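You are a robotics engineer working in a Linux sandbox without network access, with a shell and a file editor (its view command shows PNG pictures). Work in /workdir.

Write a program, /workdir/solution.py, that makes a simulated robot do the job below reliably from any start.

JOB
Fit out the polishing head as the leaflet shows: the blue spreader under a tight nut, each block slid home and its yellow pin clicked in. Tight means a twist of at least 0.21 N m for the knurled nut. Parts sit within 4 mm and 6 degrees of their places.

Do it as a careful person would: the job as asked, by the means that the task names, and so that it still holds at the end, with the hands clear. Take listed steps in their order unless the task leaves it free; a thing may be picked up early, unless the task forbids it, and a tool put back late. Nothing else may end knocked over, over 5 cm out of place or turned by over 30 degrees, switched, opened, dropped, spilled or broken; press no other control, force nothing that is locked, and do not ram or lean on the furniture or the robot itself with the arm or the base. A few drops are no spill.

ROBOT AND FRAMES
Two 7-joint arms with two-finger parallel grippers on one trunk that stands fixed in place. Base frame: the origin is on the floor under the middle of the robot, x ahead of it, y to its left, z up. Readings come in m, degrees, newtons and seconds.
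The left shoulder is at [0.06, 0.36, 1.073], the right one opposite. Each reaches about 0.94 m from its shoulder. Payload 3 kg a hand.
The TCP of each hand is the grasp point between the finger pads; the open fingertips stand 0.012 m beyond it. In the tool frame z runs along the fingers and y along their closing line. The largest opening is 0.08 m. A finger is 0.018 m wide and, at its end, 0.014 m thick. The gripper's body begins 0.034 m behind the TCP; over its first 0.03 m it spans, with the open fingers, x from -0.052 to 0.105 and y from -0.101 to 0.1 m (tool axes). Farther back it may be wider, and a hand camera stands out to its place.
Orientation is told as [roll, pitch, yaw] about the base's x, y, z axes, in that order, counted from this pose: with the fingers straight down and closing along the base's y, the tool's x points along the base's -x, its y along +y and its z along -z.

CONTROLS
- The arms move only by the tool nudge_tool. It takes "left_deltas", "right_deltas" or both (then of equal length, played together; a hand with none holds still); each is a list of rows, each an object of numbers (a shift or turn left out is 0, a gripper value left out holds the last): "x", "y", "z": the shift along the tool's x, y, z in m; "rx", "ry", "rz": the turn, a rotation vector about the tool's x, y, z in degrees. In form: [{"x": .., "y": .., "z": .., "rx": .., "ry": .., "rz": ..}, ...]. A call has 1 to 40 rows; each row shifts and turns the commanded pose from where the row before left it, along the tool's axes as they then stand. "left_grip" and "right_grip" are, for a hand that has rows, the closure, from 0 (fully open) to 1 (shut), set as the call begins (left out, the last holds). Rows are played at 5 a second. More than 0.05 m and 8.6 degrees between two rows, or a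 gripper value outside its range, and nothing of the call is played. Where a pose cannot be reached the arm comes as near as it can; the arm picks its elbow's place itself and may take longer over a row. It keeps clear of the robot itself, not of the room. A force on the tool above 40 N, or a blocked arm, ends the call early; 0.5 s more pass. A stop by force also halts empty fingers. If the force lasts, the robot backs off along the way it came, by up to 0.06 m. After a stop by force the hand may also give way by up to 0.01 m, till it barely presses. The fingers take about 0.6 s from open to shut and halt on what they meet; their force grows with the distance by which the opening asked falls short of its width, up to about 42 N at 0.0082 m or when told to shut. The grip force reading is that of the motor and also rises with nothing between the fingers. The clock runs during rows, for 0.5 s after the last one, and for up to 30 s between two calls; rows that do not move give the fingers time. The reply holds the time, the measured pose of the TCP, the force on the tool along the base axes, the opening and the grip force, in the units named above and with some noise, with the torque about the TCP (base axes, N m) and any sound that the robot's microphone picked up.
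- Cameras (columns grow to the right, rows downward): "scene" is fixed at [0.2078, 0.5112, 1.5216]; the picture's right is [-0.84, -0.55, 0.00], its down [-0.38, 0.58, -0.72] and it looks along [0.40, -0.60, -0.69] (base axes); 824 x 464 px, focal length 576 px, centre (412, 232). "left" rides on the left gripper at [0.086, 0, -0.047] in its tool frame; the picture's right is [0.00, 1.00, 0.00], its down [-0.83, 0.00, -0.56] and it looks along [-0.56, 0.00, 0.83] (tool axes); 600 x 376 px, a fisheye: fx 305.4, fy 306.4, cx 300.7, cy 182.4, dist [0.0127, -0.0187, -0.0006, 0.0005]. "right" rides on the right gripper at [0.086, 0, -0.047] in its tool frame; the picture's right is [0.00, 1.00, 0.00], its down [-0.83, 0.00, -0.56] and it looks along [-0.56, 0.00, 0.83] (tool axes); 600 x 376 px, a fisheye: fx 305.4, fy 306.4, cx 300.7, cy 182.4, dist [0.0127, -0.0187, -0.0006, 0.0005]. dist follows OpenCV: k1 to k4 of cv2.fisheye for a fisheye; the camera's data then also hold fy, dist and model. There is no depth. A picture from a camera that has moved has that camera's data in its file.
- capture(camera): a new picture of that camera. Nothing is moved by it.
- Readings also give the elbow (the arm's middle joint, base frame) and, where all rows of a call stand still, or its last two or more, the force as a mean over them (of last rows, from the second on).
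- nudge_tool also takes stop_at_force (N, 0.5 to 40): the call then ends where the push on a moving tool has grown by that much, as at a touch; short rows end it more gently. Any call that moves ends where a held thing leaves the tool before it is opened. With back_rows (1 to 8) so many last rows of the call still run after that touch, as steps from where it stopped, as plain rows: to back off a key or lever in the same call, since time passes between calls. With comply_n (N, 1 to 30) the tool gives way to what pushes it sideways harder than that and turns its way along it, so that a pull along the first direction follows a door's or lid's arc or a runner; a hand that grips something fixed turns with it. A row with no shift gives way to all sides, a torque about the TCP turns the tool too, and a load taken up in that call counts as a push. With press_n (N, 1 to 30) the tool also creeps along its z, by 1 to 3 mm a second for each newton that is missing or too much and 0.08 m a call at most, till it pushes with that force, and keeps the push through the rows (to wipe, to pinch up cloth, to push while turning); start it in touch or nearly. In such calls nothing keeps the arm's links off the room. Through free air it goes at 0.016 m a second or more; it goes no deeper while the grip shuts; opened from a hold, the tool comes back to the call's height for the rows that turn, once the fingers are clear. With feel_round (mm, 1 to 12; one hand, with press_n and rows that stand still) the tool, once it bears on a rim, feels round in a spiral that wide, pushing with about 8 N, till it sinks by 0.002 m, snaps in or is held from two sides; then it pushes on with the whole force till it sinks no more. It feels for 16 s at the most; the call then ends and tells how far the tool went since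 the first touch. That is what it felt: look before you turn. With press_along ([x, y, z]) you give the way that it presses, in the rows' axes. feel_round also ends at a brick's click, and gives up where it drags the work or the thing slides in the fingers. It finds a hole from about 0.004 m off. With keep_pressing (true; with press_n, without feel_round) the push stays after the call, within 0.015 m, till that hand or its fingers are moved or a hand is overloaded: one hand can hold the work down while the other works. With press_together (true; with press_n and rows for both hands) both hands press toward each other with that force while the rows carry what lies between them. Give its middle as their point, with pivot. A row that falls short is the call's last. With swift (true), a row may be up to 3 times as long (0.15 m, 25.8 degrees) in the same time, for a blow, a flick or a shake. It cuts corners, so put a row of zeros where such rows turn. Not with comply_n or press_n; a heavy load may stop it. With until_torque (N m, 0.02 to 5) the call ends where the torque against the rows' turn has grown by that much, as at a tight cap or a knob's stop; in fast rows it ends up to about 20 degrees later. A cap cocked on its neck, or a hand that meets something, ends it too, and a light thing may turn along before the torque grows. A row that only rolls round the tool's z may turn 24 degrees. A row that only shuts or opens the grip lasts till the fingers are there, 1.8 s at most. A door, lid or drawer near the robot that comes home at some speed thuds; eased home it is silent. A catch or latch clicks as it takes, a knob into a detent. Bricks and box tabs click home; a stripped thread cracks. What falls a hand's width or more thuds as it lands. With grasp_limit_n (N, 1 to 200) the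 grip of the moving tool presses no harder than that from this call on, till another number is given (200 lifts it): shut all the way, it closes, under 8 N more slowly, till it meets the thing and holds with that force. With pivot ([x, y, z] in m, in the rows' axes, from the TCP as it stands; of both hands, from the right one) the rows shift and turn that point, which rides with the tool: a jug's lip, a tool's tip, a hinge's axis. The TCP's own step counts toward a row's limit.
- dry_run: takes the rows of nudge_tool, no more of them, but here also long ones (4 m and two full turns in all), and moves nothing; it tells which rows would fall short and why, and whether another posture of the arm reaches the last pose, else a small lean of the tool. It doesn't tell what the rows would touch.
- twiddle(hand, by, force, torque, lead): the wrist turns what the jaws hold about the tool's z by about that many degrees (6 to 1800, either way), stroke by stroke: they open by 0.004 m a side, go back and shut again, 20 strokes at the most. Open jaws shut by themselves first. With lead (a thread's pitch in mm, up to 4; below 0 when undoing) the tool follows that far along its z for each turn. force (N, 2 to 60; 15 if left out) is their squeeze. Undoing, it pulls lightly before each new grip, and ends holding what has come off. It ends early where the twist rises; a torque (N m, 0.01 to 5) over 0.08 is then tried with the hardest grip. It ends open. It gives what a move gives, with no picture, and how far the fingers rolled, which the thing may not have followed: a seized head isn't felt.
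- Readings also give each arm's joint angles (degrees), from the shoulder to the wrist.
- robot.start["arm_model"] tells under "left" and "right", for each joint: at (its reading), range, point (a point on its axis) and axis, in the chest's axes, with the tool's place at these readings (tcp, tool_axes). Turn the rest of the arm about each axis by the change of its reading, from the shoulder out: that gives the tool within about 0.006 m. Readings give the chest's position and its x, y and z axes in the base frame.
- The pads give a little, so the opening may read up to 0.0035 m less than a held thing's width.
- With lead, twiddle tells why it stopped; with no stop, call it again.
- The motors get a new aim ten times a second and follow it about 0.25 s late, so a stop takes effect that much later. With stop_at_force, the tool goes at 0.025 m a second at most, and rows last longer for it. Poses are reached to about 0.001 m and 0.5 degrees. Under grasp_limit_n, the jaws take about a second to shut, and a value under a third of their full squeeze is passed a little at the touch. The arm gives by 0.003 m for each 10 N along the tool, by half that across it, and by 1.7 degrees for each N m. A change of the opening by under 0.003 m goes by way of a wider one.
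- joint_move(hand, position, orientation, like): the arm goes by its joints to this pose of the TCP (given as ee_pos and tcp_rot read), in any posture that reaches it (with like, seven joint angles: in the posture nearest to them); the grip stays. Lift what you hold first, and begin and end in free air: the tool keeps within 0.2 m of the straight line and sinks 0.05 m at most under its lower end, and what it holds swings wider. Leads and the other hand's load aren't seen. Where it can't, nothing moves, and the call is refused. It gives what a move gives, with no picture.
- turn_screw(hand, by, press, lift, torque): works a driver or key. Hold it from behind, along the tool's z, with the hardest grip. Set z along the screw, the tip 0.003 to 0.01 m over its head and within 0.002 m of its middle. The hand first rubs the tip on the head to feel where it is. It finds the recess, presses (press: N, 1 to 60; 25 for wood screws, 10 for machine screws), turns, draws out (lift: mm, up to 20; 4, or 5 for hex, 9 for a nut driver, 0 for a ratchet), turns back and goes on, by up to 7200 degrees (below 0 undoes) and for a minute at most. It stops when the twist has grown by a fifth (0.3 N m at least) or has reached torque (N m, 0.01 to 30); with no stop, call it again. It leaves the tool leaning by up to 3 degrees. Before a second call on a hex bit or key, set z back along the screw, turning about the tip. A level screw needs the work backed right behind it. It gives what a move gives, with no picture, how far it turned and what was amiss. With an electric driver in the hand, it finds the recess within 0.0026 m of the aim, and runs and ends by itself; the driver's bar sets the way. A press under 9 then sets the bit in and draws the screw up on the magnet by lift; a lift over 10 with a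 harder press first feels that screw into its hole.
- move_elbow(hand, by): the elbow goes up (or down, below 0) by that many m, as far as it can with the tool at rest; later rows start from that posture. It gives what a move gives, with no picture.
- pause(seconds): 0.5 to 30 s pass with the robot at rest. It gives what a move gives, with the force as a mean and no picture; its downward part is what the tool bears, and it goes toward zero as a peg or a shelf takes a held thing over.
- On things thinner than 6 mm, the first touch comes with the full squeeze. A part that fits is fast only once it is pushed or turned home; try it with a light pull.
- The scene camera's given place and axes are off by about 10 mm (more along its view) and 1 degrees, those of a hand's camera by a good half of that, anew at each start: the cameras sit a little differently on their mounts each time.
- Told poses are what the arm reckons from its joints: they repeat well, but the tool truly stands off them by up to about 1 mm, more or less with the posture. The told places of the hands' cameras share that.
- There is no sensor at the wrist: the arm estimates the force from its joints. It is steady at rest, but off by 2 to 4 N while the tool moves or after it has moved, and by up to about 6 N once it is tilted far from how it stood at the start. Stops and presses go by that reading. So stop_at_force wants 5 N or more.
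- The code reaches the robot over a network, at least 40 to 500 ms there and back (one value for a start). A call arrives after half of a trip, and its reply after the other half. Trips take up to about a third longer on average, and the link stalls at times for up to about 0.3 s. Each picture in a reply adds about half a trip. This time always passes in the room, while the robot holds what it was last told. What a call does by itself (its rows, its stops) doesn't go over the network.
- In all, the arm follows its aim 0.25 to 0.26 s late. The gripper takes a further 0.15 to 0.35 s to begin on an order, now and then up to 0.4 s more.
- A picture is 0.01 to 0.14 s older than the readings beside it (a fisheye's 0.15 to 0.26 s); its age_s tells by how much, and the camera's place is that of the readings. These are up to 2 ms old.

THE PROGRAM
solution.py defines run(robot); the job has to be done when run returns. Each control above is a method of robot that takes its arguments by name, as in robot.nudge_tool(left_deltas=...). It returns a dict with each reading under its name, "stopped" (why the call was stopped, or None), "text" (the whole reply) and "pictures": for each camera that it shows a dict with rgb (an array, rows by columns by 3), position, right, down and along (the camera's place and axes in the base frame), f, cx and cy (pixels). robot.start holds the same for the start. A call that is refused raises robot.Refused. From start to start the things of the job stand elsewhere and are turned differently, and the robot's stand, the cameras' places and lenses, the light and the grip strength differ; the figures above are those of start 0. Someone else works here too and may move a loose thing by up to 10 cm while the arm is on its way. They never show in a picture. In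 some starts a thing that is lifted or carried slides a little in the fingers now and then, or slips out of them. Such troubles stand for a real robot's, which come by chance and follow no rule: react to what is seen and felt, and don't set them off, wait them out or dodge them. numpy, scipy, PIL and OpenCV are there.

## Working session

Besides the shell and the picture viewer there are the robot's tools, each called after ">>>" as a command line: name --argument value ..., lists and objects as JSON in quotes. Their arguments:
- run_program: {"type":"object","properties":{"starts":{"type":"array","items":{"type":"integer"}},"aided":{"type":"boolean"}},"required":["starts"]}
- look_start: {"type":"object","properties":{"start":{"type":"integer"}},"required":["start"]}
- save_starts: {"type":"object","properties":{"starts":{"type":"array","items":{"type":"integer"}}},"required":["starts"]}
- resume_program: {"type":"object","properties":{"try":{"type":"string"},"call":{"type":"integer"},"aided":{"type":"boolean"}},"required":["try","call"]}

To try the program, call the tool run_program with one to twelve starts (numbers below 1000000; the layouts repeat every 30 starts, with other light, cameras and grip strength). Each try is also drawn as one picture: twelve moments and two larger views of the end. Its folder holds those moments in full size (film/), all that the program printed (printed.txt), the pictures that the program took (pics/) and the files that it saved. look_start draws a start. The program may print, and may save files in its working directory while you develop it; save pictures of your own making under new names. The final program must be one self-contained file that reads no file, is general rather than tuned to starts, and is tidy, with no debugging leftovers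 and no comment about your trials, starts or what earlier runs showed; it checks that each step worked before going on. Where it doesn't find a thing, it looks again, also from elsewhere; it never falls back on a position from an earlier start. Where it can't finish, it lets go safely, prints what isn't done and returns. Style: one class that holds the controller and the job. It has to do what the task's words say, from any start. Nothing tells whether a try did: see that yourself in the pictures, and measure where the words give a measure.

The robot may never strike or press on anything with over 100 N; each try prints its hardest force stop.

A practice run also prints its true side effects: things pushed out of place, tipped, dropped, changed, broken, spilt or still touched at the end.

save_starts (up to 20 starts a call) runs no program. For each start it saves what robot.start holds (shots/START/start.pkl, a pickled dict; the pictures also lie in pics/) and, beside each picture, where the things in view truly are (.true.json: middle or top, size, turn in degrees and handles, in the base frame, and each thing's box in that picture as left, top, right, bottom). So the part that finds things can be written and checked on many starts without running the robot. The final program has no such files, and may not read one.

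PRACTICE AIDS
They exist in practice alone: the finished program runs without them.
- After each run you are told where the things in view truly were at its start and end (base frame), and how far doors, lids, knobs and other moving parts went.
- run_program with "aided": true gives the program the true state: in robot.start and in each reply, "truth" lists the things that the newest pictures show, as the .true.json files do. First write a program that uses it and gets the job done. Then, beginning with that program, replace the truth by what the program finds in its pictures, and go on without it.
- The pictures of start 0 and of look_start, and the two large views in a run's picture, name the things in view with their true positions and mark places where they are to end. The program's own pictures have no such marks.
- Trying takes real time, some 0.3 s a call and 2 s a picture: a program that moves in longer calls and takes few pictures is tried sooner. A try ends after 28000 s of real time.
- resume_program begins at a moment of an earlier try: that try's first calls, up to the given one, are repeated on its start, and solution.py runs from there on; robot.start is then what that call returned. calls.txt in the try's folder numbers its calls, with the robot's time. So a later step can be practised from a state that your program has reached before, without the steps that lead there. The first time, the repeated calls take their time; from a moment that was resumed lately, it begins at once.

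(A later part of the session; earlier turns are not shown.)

View /workdir/v/a.png

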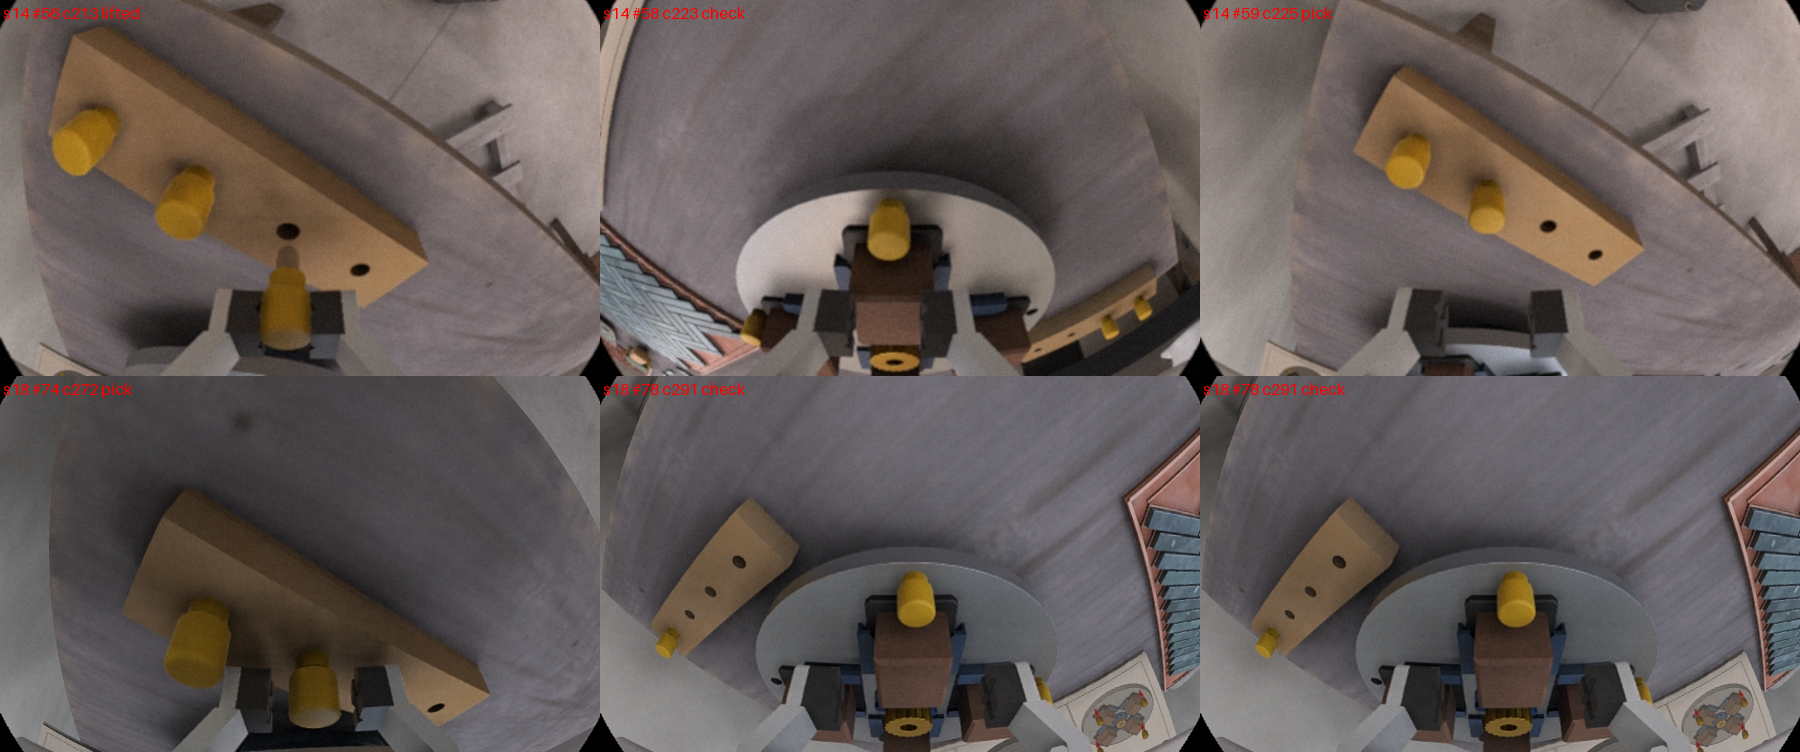

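```bash
cd /workdir/dev; wc -l part1.py part2.py exp2.py; cat part1.py
```

```text
  365 part1.py
  633 part2.py
   47 exp2.py
 1045 total
"""Fits out the polishing head: spreader, knurled nut, four abrasive blocks, four locking pins.

Lengths are in metres and angles in degrees. A pose of a hand is (TCP, yaw, lean): the tool is
turned by yaw about the vertical and leans about its closing line, the fingers towards the camera.
The place of a part is the middle of its underside. A step that goes wrong raises RuntimeError.
"""
from functools import lru_cache
from itertools import product
from types import SimpleNamespace as Record

import cv2
import numpy as np
from scipy.optimize import least_squares
from scipy.spatial.transform import Rotation

UP = np.array([0.0, 0.0, 1.0])
HANDS = ("right", "left")
SIDE = {"right": 1.0, "left": -1.0}

# The bench and the head. Heights on the head count from the top of its disc.
BENCH_Z = 0.72
DISC_HEIGHT, DISC_RADIUS = 0.044, 0.105
HOLE_ORBIT, HOLE_RADIUS = 0.094, 0.0042
RAIL_INNER, RAIL_OUTER, RAIL_START, RAIL_END, RAIL_TOP = 0.0185, 0.0285, 0.030, 0.066, 0.009
HUB_HALF, HUB_TOP, STUD_TOP = 0.030, 0.005, 0.022
BLOCK_ENTRY, BLOCK_HOME = 0.098, 0.057
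PIN_SHANK = 0.013
LEAFLET_FOOT, LEAFLET_SLOPE = 0.145, 35.0
CARRY_HEIGHT, HOVER = 0.13, 0.05
NUT_TORQUE, NUT_STROKE, THREAD_PITCH = 0.35, 240.0, 0.0015


# ---- geometry

def heading(angle):
    """The level unit vector at an angle from the base's x."""
    a = np.radians(angle)
    return np.stack([np.cos(a), np.sin(a), np.zeros_like(a)], -1)


def bearing(vector):
    return float(np.degrees(np.arctan2(vector[1], vector[0])))


def wrap(angle, period=360.0):
    return (angle + period / 2) % period - period / 2


def ramp(value, low, high):
    return np.clip((value - low) / (high - low), 0.0, 1.0)


def turned(yaw=0.0, pitch=0.0, roll=0.0):
    (cy, cp, cr), (sy, sp, sr) = (f(np.radians([yaw, pitch, roll])) for f in (np.cos, np.sin))
    return np.array([[cy * cp, cy * sp * sr - sy * cr, cy * sp * cr + sy * sr],
                     [sy * cp, sy * sp * sr + cy * cr, sy * sp * cr - cy * sr],
                     [-sp, cp * sr, cp * cr]])


def tool_axes(yaw, lean, roll=0.0):
    return turned(yaw, lean, roll) * [-1.0, 1.0, -1.0]


def flat_distance(a, b):
    return float(np.hypot(a[0] - b[0], a[1] - b[1]))


def ring(radius, z):
    return radius * heading(np.arange(0.0, 360.0, 15.0)) + z * UP


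def rectangle(x, y, z):
    return np.array([[x, y, z], [-x, y, z], [-x, -y, z], [x, -y, z]])


def hole_places(centre, yaw):
    return centre + HOLE_ORBIT * heading(yaw + 90.0 * np.arange(4))


@lru_cache(maxsize=None)
def hand_points(opening):
    """Points on the fingers, the gripper's body and its cameras in the tool frame, each with a margin."""
    points = []
    for z in np.linspace(0.012, -0.033, 16):
        thickness = np.interp(-z, [0.005, 0.02, 0.034], [0.0145, 0.023, 0.027])
        half = np.interp(-z, [0.005, 0.034], [0.009, 0.0105])
        points += [(x, side * (opening / 2 + y), z, 0.0)
                   for x, y, side in product((-half, 0, half), np.linspace(0, thickness, 4), (-1, 1))]
    body = [(-0.02, -0.034), (0.0, -0.034), (0.02, -0.034), (-0.03, -0.06), (0.03, -0.06)]
    front = [(0.075, -0.053), (0.086, -0.046), (0.097, -0.040), (0.112, -0.065)]
    back = [(-0.053, -0.042), (-0.042, -0.042), (-0.03, -0.042), (-0.053, -0.065), (-0.053, -0.087)]
    for section, half, count in ((body, 0.1, 17), (front, 0.016, 3), (back, 0.045, 7)):
        points += [(x, y, z, 0.002) for (x, z), y in product(section, np.linspace(-half, half, count))]
    return np.array(points)


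def gaps(points, columns):
    """Distances from points to upright columns (x, y, yaw, half length, half width, rounding, top)."""
    x, y, yaw, length, width, rounding, top = columns.T
    dx, dy, above = points[:, :1] - x, points[:, 1:2] - y, points[:, 2:3] - top
    c, s = np.cos(np.radians(yaw)), np.sin(np.radians(yaw))
    u, v = np.abs(dx * c + dy * s) - length + rounding, np.abs(dy * c - dx * s) - width + rounding
    aside = np.hypot(np.maximum(u, 0), np.maximum(v, 0)) + np.minimum(np.maximum(u, v), 0) - rounding
    return np.where((aside > 0) & (above > 0), np.hypot(aside, above), np.maximum(aside, above))


# The loose things. hull: the convex shape that shows the colour. solids: columns as (half length,
# half width, rounding, top). rest: how high it stands over the bench. period: after how much it
# looks the same again. turns: the tool's yaws against the part, with the width between the pads.
# holds: where the fingertips' lowest edge may be, as (shift away from the camera, height).
KINDS = {
    "spreader": Record(colour="blue", hull=np.r_[ring(0.023, 0), ring(0.023, 0.003), ring(0.02, 0.009)],
                       solids=[(0.023, 0.023, 0.023, 0.009)], rest=0.0, period=45.0,
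                       turns=[(turn, 0.046) for turn in range(0, 360, 45)],
                       holds=[(0.0, 0.0015)], leans=range(0, 31, 5)),
    "nut": Record(colour="brass", hull=np.r_[ring(0.0148, 0.004), ring(0.0148, 0.016)],
                  solids=[(0.015, 0.015, 0.015, 0.016)], rest=0.0, period=None,
                  turns=[(turn, 0.030) for turn in range(0, 360, 15)],
                  holds=[(0.0, 0.004)], leans=range(0, 36, 5)),
    "block": Record(colour="brown", hull=np.r_[rectangle(0.021, 0.017, 0.0056), rectangle(0.021, 0.017, 0.034),
                                               rectangle(0.019, 0.015, 0.036)],
                    solids=[(0.028, 0.023, 0.003, 0.0056), (0.021, 0.017, 0.0, 0.035)], rest=0.0, period=180.0,
                    turns=[(0, 0.034), (90, 0.042), (180, 0.034), (270, 0.042)],
                    holds=[(0.0, 0.017), (0.0, 0.021)], leans=range(0, 36, 5)),
    "pin": Record(colour="yellow", hull=np.r_[ring(0.006, PIN_SHANK), ring(0.008, 0.021), ring(0.008, 0.036)],
                  solids=[(0.008, 0.008, 0.008, 0.036)], rest=0.009, period=None,
                  turns=[(turn, 0.016) for turn in range(0, 360, 10)],
                  holds=[(0.0, 0.020), (0.003, 0.020), (-0.003, 0.020), (0.0, 0.025)], leans=range(0, 46, 5)),
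    "rack": Record(colour="tan", hull=np.r_[rectangle(0.085, 0.022, 0), rectangle(0.085, 0.022, 0.022)],
                   solids=[(0.085, 0.022, 0.0, 0.022)], rest=0.0, period=180.0),
}


# ---- pictures

def project(view, points):
    """The pixels of points in the base frame."""
    q = (np.asarray(points, float) - view.origin) @ view.axes
    r = np.hypot(q[..., 0], q[..., 1]) + 1e-12
    if view.dist is None:
        radius = r / np.maximum(q[..., 2], 1e-6)
    else:
        theta = np.arctan2(r, q[..., 2])
        radius = theta * np.polyval([*view.dist[::-1], 1.0], theta * theta)
    return view.centre + view.focal * q[..., :2] * (radius / r)[..., None]


def cast(view, pixels, z):
    """Where the rays through pixels meet the level z."""
    q = (np.asarray(pixels, float) - view.centre) / view.focal
    radius = np.hypot(q[..., 0], q[..., 1]) + 1e-12
    theta = np.arctan(radius)
    if view.dist is not None:
        for _ in range(8):
            theta = radius / np.polyval([*view.dist[::-1], 1.0], theta * theta)
    ray = np.concatenate([q * (np.sin(theta) / radius)[..., None], np.cos(theta)[..., None]], -1) @ view.axes.T
    return view.origin + ray * (z - view.origin[2]) / np.minimum(ray[..., 2:], -1e-6)


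def sample(image, pixels):
    """The image's values at an array (rows by columns by 2) of pixels."""
    pixels = pixels.astype(np.float32)
    return cv2.remap(image, pixels[..., 0], pixels[..., 1], cv2.INTER_LINEAR, borderMode=cv2.BORDER_REPLICATE)


def in_frame(view, pixels, border=2):
    rows, columns = view.rgb.shape[:2]
    u, v = pixels[..., 0], pixels[..., 1]
    return (u >= border) & (u <= columns - 1 - border) & (v >= border) & (v <= rows - 1 - border)


def remounted(view, mount):
    """The view with its camera shifted and turned on its mount."""
    return Record(**{**vars(view), "origin": view.told_origin + view.told_axes @ mount[:3],
                     "axes": view.told_axes @ Rotation.from_rotvec(mount[3:]).as_matrix()})


def pixel_size(view, point):
    return np.linalg.norm(point - view.origin) / view.focal[0]


def log_colours(rgb):
    """For each pixel: red against green, green against blue, and brightness, as logarithms."""
    level = np.log(cv2.GaussianBlur(rgb.astype(np.float32), (0, 0), 0.8) + 6)
    return np.dstack([level[..., :2] - level[..., 1:], level.mean(2)])


def colour_masks(rgb, neutral):
    """From 0 to 1, how far each pixel has the colours of the parts, of the rack and of the stone mat."""
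    red, yellow, light = np.moveaxis(log_colours(rgb) - neutral, -1, 0)
    glint = ramp(rgb[..., 0].astype(np.float32), 235, 252)
    salmon = ramp(red - yellow, 0.08, 0.14) * ramp(red, 0.15, 0.22) * ramp(light, -0.4, -0.15)
    masks = {"blue": ramp(-yellow, 0.12, 0.3),
             "brass": ramp(yellow * (1 + 3 * glint), 0.15, 0.45),
             "yellow": ramp(yellow, 0.45, 0.75),
             "brown": ramp(red + yellow, 0.12, 0.3) * ramp(red - yellow, -0.1, -0.03) * (1 - salmon),
             "tan": ramp(yellow, 0.1, 0.26) * ramp(yellow - red, 0.02, 0.1),
             "salmon": salmon}
    return {name: mask.astype(np.float32) for name, mask in masks.items()}


def make_view(picture, mount, neutral):
    u, _, vt = np.linalg.svd(np.array([picture["right"], picture["down"], picture["along"]], float).T)
    view = Record(rgb=np.asarray(picture["rgb"]), told_axes=u @ vt,
                  told_origin=np.array(picture["position"], float),
                  centre=np.array([picture["cx"], picture["cy"]], float),
                  focal=np.array([picture["f"], picture.get("fy", picture["f"])], float),
                  dist=np.array(picture["dist"], float) if picture.get("model") == "fisheye" else None)
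    view.grey = view.rgb.astype(np.float32).mean(2)
    view.masks = colour_masks(view.rgb, neutral)
    return remounted(view, mount)


def level_grid(xs, ys, z):
    return np.stack(np.broadcast_arrays(xs[:, None], ys[None, :], z), -1)


def match_head(view, xs, ys, z, yaws):
    """How well the pattern of the eight rails fits at each yaw and each place of a level grid."""
    cell = xs[1] - xs[0]
    half = int(0.072 / cell)
    pixels = project(view, level_grid(xs, ys, z))
    seen = in_frame(view, pixels).astype(np.uint8)
    red = sample(np.log(view.rgb[..., 0].astype(np.float32) + 8), pixels)
    red = np.minimum(red - cv2.GaussianBlur(red, (0, 0), 0.015 / cell), 0.3) * seen
    ticks = np.arange(-half, half + 1) * cell
    whole = cv2.erode(seen, np.ones((half, half), np.uint8))
    scores = []
    for yaw in yaws:
        local = np.abs(level_grid(ticks, ticks, 0.0) @ turned(yaw))[..., :2]
        far, near = local.max(-1), local.min(-1)
        rails = (far > RAIL_START) & (far < RAIL_END) & (near > RAIL_INNER) & (near < RAIL_OUTER)
        pattern = -cv2.GaussianBlur(rails.astype(np.float32), (0, 0), 0.003 / cell)
        scores.append(np.pad(cv2.matchTemplate(red, pattern, cv2.TM_CCOEFF_NORMED), half) * whole)
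    return np.array(scores)


def find_hole(view, guess, radius, reach):
    """The middle of a dark round hole in a level face within reach of a guess, or None."""
    cell = 0.0004
    ticks = np.arange(-int((reach + 2 * radius) / cell), int((reach + 2 * radius) / cell) + 1) * cell
    patch = np.log(8 + sample(view.grey, project(view, level_grid(guess[0] + ticks, guess[1] + ticks, guess[2]))))
    span = int(1.5 * radius / cell)
    offsets = np.arange(-span, span + 1) * cell
    r = np.hypot(offsets[:, None], offsets[None, :])
    inside, ring = (r < 0.85 * radius), (r > 1.15 * radius) & (r < 1.5 * radius)
    response = cv2.filter2D(patch, -1, (ring / ring.sum() - inside / inside.sum()).astype(np.float32))
    response[np.hypot(ticks[:, None], ticks[None, :]) > reach] = -np.inf
    i, j = np.unravel_index(np.argmax(response), response.shape)
    middle = np.array([guess[0] + ticks[i], guess[1] + ticks[j], guess[2]])
    spokes = heading(np.arange(0.0, 360.0, 10.0))
    steps = np.linspace(0.5 * radius, 1.5 * radius, 41)
    for _ in range(2):
        pixels = project(view, middle + spokes[:, None] * steps[None, :, None])
        slope = np.gradient(cv2.GaussianBlur(sample(view.grey, pixels), (9, 1), 2), axis=1)
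        weight = np.maximum(slope - 0.5 * slope.max(1, keepdims=True), 0) + 1e-12
        edge = (weight * steps).sum(1) / weight.sum(1)
        usable = in_frame(view, pixels[:, -1]) & (slope.max(1) > 0.25 * np.median(slope.max(1)))
        design = np.c_[spokes[:, :2], np.ones(len(spokes))]
        for limit in (0.25, 0.12, 0.12):
            if usable.sum() < 24:
                return None
            fit = np.linalg.lstsq(design[usable], edge[usable], rcond=None)[0]
            usable &= np.abs(design @ fit - edge) < limit * radius
        middle[:2] += fit[:2]
    clear = response[i, j] > 0.15 and usable.sum() >= 26 and abs(fit[2] / radius - 1) < 0.2
    return middle if clear else None


def outline(view, hull, place, axes, count=72):
    """Points of a convex part, in its own frame, along its outline in a picture; their pixels and normals."""
    pixels = project(view, place + hull @ axes.T)
    order = cv2.convexHull(pixels.astype(np.float32), returnPoints=False)[:, 0]
    order = np.r_[order, order[0]]
    sides = np.diff(pixels[order], axis=0)
    run = np.r_[0, np.cumsum(np.hypot(*sides.T) + 1e-9)]
    along = (np.arange(count) + 0.5) * run[-1] / count
    points = np.stack([np.interp(along, run, column) for column in hull[order].T], -1)
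    normals = sides[np.searchsorted(run, along) - 1] @ np.array([[0, -1], [1, 0]])
    return points, project(view, place + points @ axes.T), normals / (np.hypot(*normals.T)[:, None] + 1e-9)


def likeness(view, kind, place, axes):
    """From 0 to 1, how well the part's colour fills its outline and ends there."""
    _, pixels, normals = outline(view, kind.hull, place, axes)
    margin = max(2.0, 0.002 / pixel_size(view, place))
    middle = pixels.mean(0)
    probes = np.array([pixels + margin * normals, pixels - margin * normals, middle + 0.65 * (pixels - middle)])
    outside, inside, core = sample(view.masks[kind.colour], probes) * in_frame(view, probes[0])
    return float(np.mean(inside * (1 - outside)) * (0.5 + 0.5 * core.mean()))


def colour_edges(view, kind, place, axes, reach):
    """Where the part's colour ends near its outline: points of the part, normals, and the edge's pixels."""
    points, pixels, normals = outline(view, kind.hull, place, axes)
    steps = np.linspace(-1, 1, 41) * max(3.0, reach / pixel_size(view, place))
    probes = pixels[:, None] + steps[None, :, None] * normals[:, None]
    profile = sample(view.masks[kind.colour], probes) - 0.5
    falls = (profile[:, :-1] > 0) & (profile[:, 1:] <= 0) & in_frame(view, probes[:, 1:])
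    found = np.flatnonzero(falls.any(1))
    at = np.argmin(np.where(falls, np.abs(steps[:-1]), np.inf), axis=1)[found]
    before, after = profile[found, at], profile[found, at + 1]
    offsets = steps[at] + (steps[1] - steps[0]) * before / (before - after)
    return points[found], normals[found], pixels[found] + offsets[:, None] * normals[found]


def fit_outline(views, kind, posed, spread):
    """Moves a part until its outline lies on the edge of its colour; posed makes a pose of the shifts."""
    def misfit(x):
        place, axes = posed(x)
        errors = [np.sum((project(view, place + points @ axes.T) - edges) * normals, 1)
                  for view, (points, normals, edges) in zip(views, marks)]
        return np.concatenate([*errors, x / spread])

    shifts = np.zeros(len(spread))
    for reach in (0.008, 0.004, 0.002, 0.0015):
        marks = [colour_edges(view, kind, *posed(shifts), reach) for view in views]
        if sum(len(mark[0]) for mark in marks) >= 12:
            scale = max(0.7, 0.25 * reach / pixel_size(views[-1], posed(shifts)[0]))
            shifts = least_squares(misfit, shifts, loss="cauchy", f_scale=scale, x_scale=spread, max_nfev=8).x
    return shifts


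def star_yaw(view, place):
    """How the spreader is turned, from the eight bright points of its star."""
    angles = np.arange(0.0, 360.0, 5.0)
    pixels = project(view, place + 0.009 * UP + np.array([0.017, 0.0185, 0.02])[:, None, None] * heading(angles))
    wave = np.log(sample(view.grey, pixels) + 8).mean(0) @ np.exp(8j * np.radians(angles))
    return float(np.degrees(np.angle(wave)) / 8 - 5.6)


def measure(views, name, place, yaw, free_height=False):
    """An upright thing as the views show it near a guess."""
    kind = KINDS[name]
    spread = np.array([0.02, 0.02, 0.005 if free_height else 1e-7, 30.0 if kind.period == 180 else 1e-4])
    shifts = fit_outline(views, kind, lambda x: (place + x[:3] * [1, 1, free_height], turned(yaw + x[3])), spread)
    place, yaw = place + shifts[:3] * [1, 1, free_height], yaw + shifts[3] * (kind.period == 180)
    if name == "spreader":
        yaw = star_yaw(views[0], place)
    return Record(name=name, place=place, yaw=yaw, range=np.linalg.norm(place - views[-1].origin),
                  score=min(likeness(view, kind, place, turned(yaw)) for view in views))


def detect(view, bench):
    """The things that stand upright on the bench in a view."""
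    found = []
    for name, kind in KINDS.items():
        blobs = cv2.morphologyEx((view.masks[kind.colour] > 0.5).astype(np.uint8), cv2.MORPH_OPEN, np.ones((7, 7)))
        _, _, stats, centres = cv2.connectedComponentsWithStats(blobs)
        height = kind.hull[:, 2].mean()
        for area, centre in zip(stats[1:, cv2.CC_STAT_AREA], centres[1:]):
            place = cast(view, centre, bench + kind.rest + height) - height * UP
            if np.linalg.norm(place - view.origin) > 0.5:
                continue
            if not 0.4 < area / cv2.contourArea(outline(view, kind.hull, place, np.eye(3))[1].astype(np.float32)) < 1.6:
                continue
            yaws = np.arange(0.0, 180.0, 9.0) if kind.period == 180 else [0.0]
            thing = measure([view], name, place, max(yaws, key=lambda yaw: likeness(view, kind, place, turned(yaw))))
            thing.pixel = centre
            if thing.score > (0.5 if name in ("rack", "spreader") else 0.65):
                found.append(thing)
    return [thing for thing in found if thing.name == "rack" or
            not any(other.score > thing.score and np.hypot(*(other.pixel - thing.pixel)) < 6 for other in found)]
```

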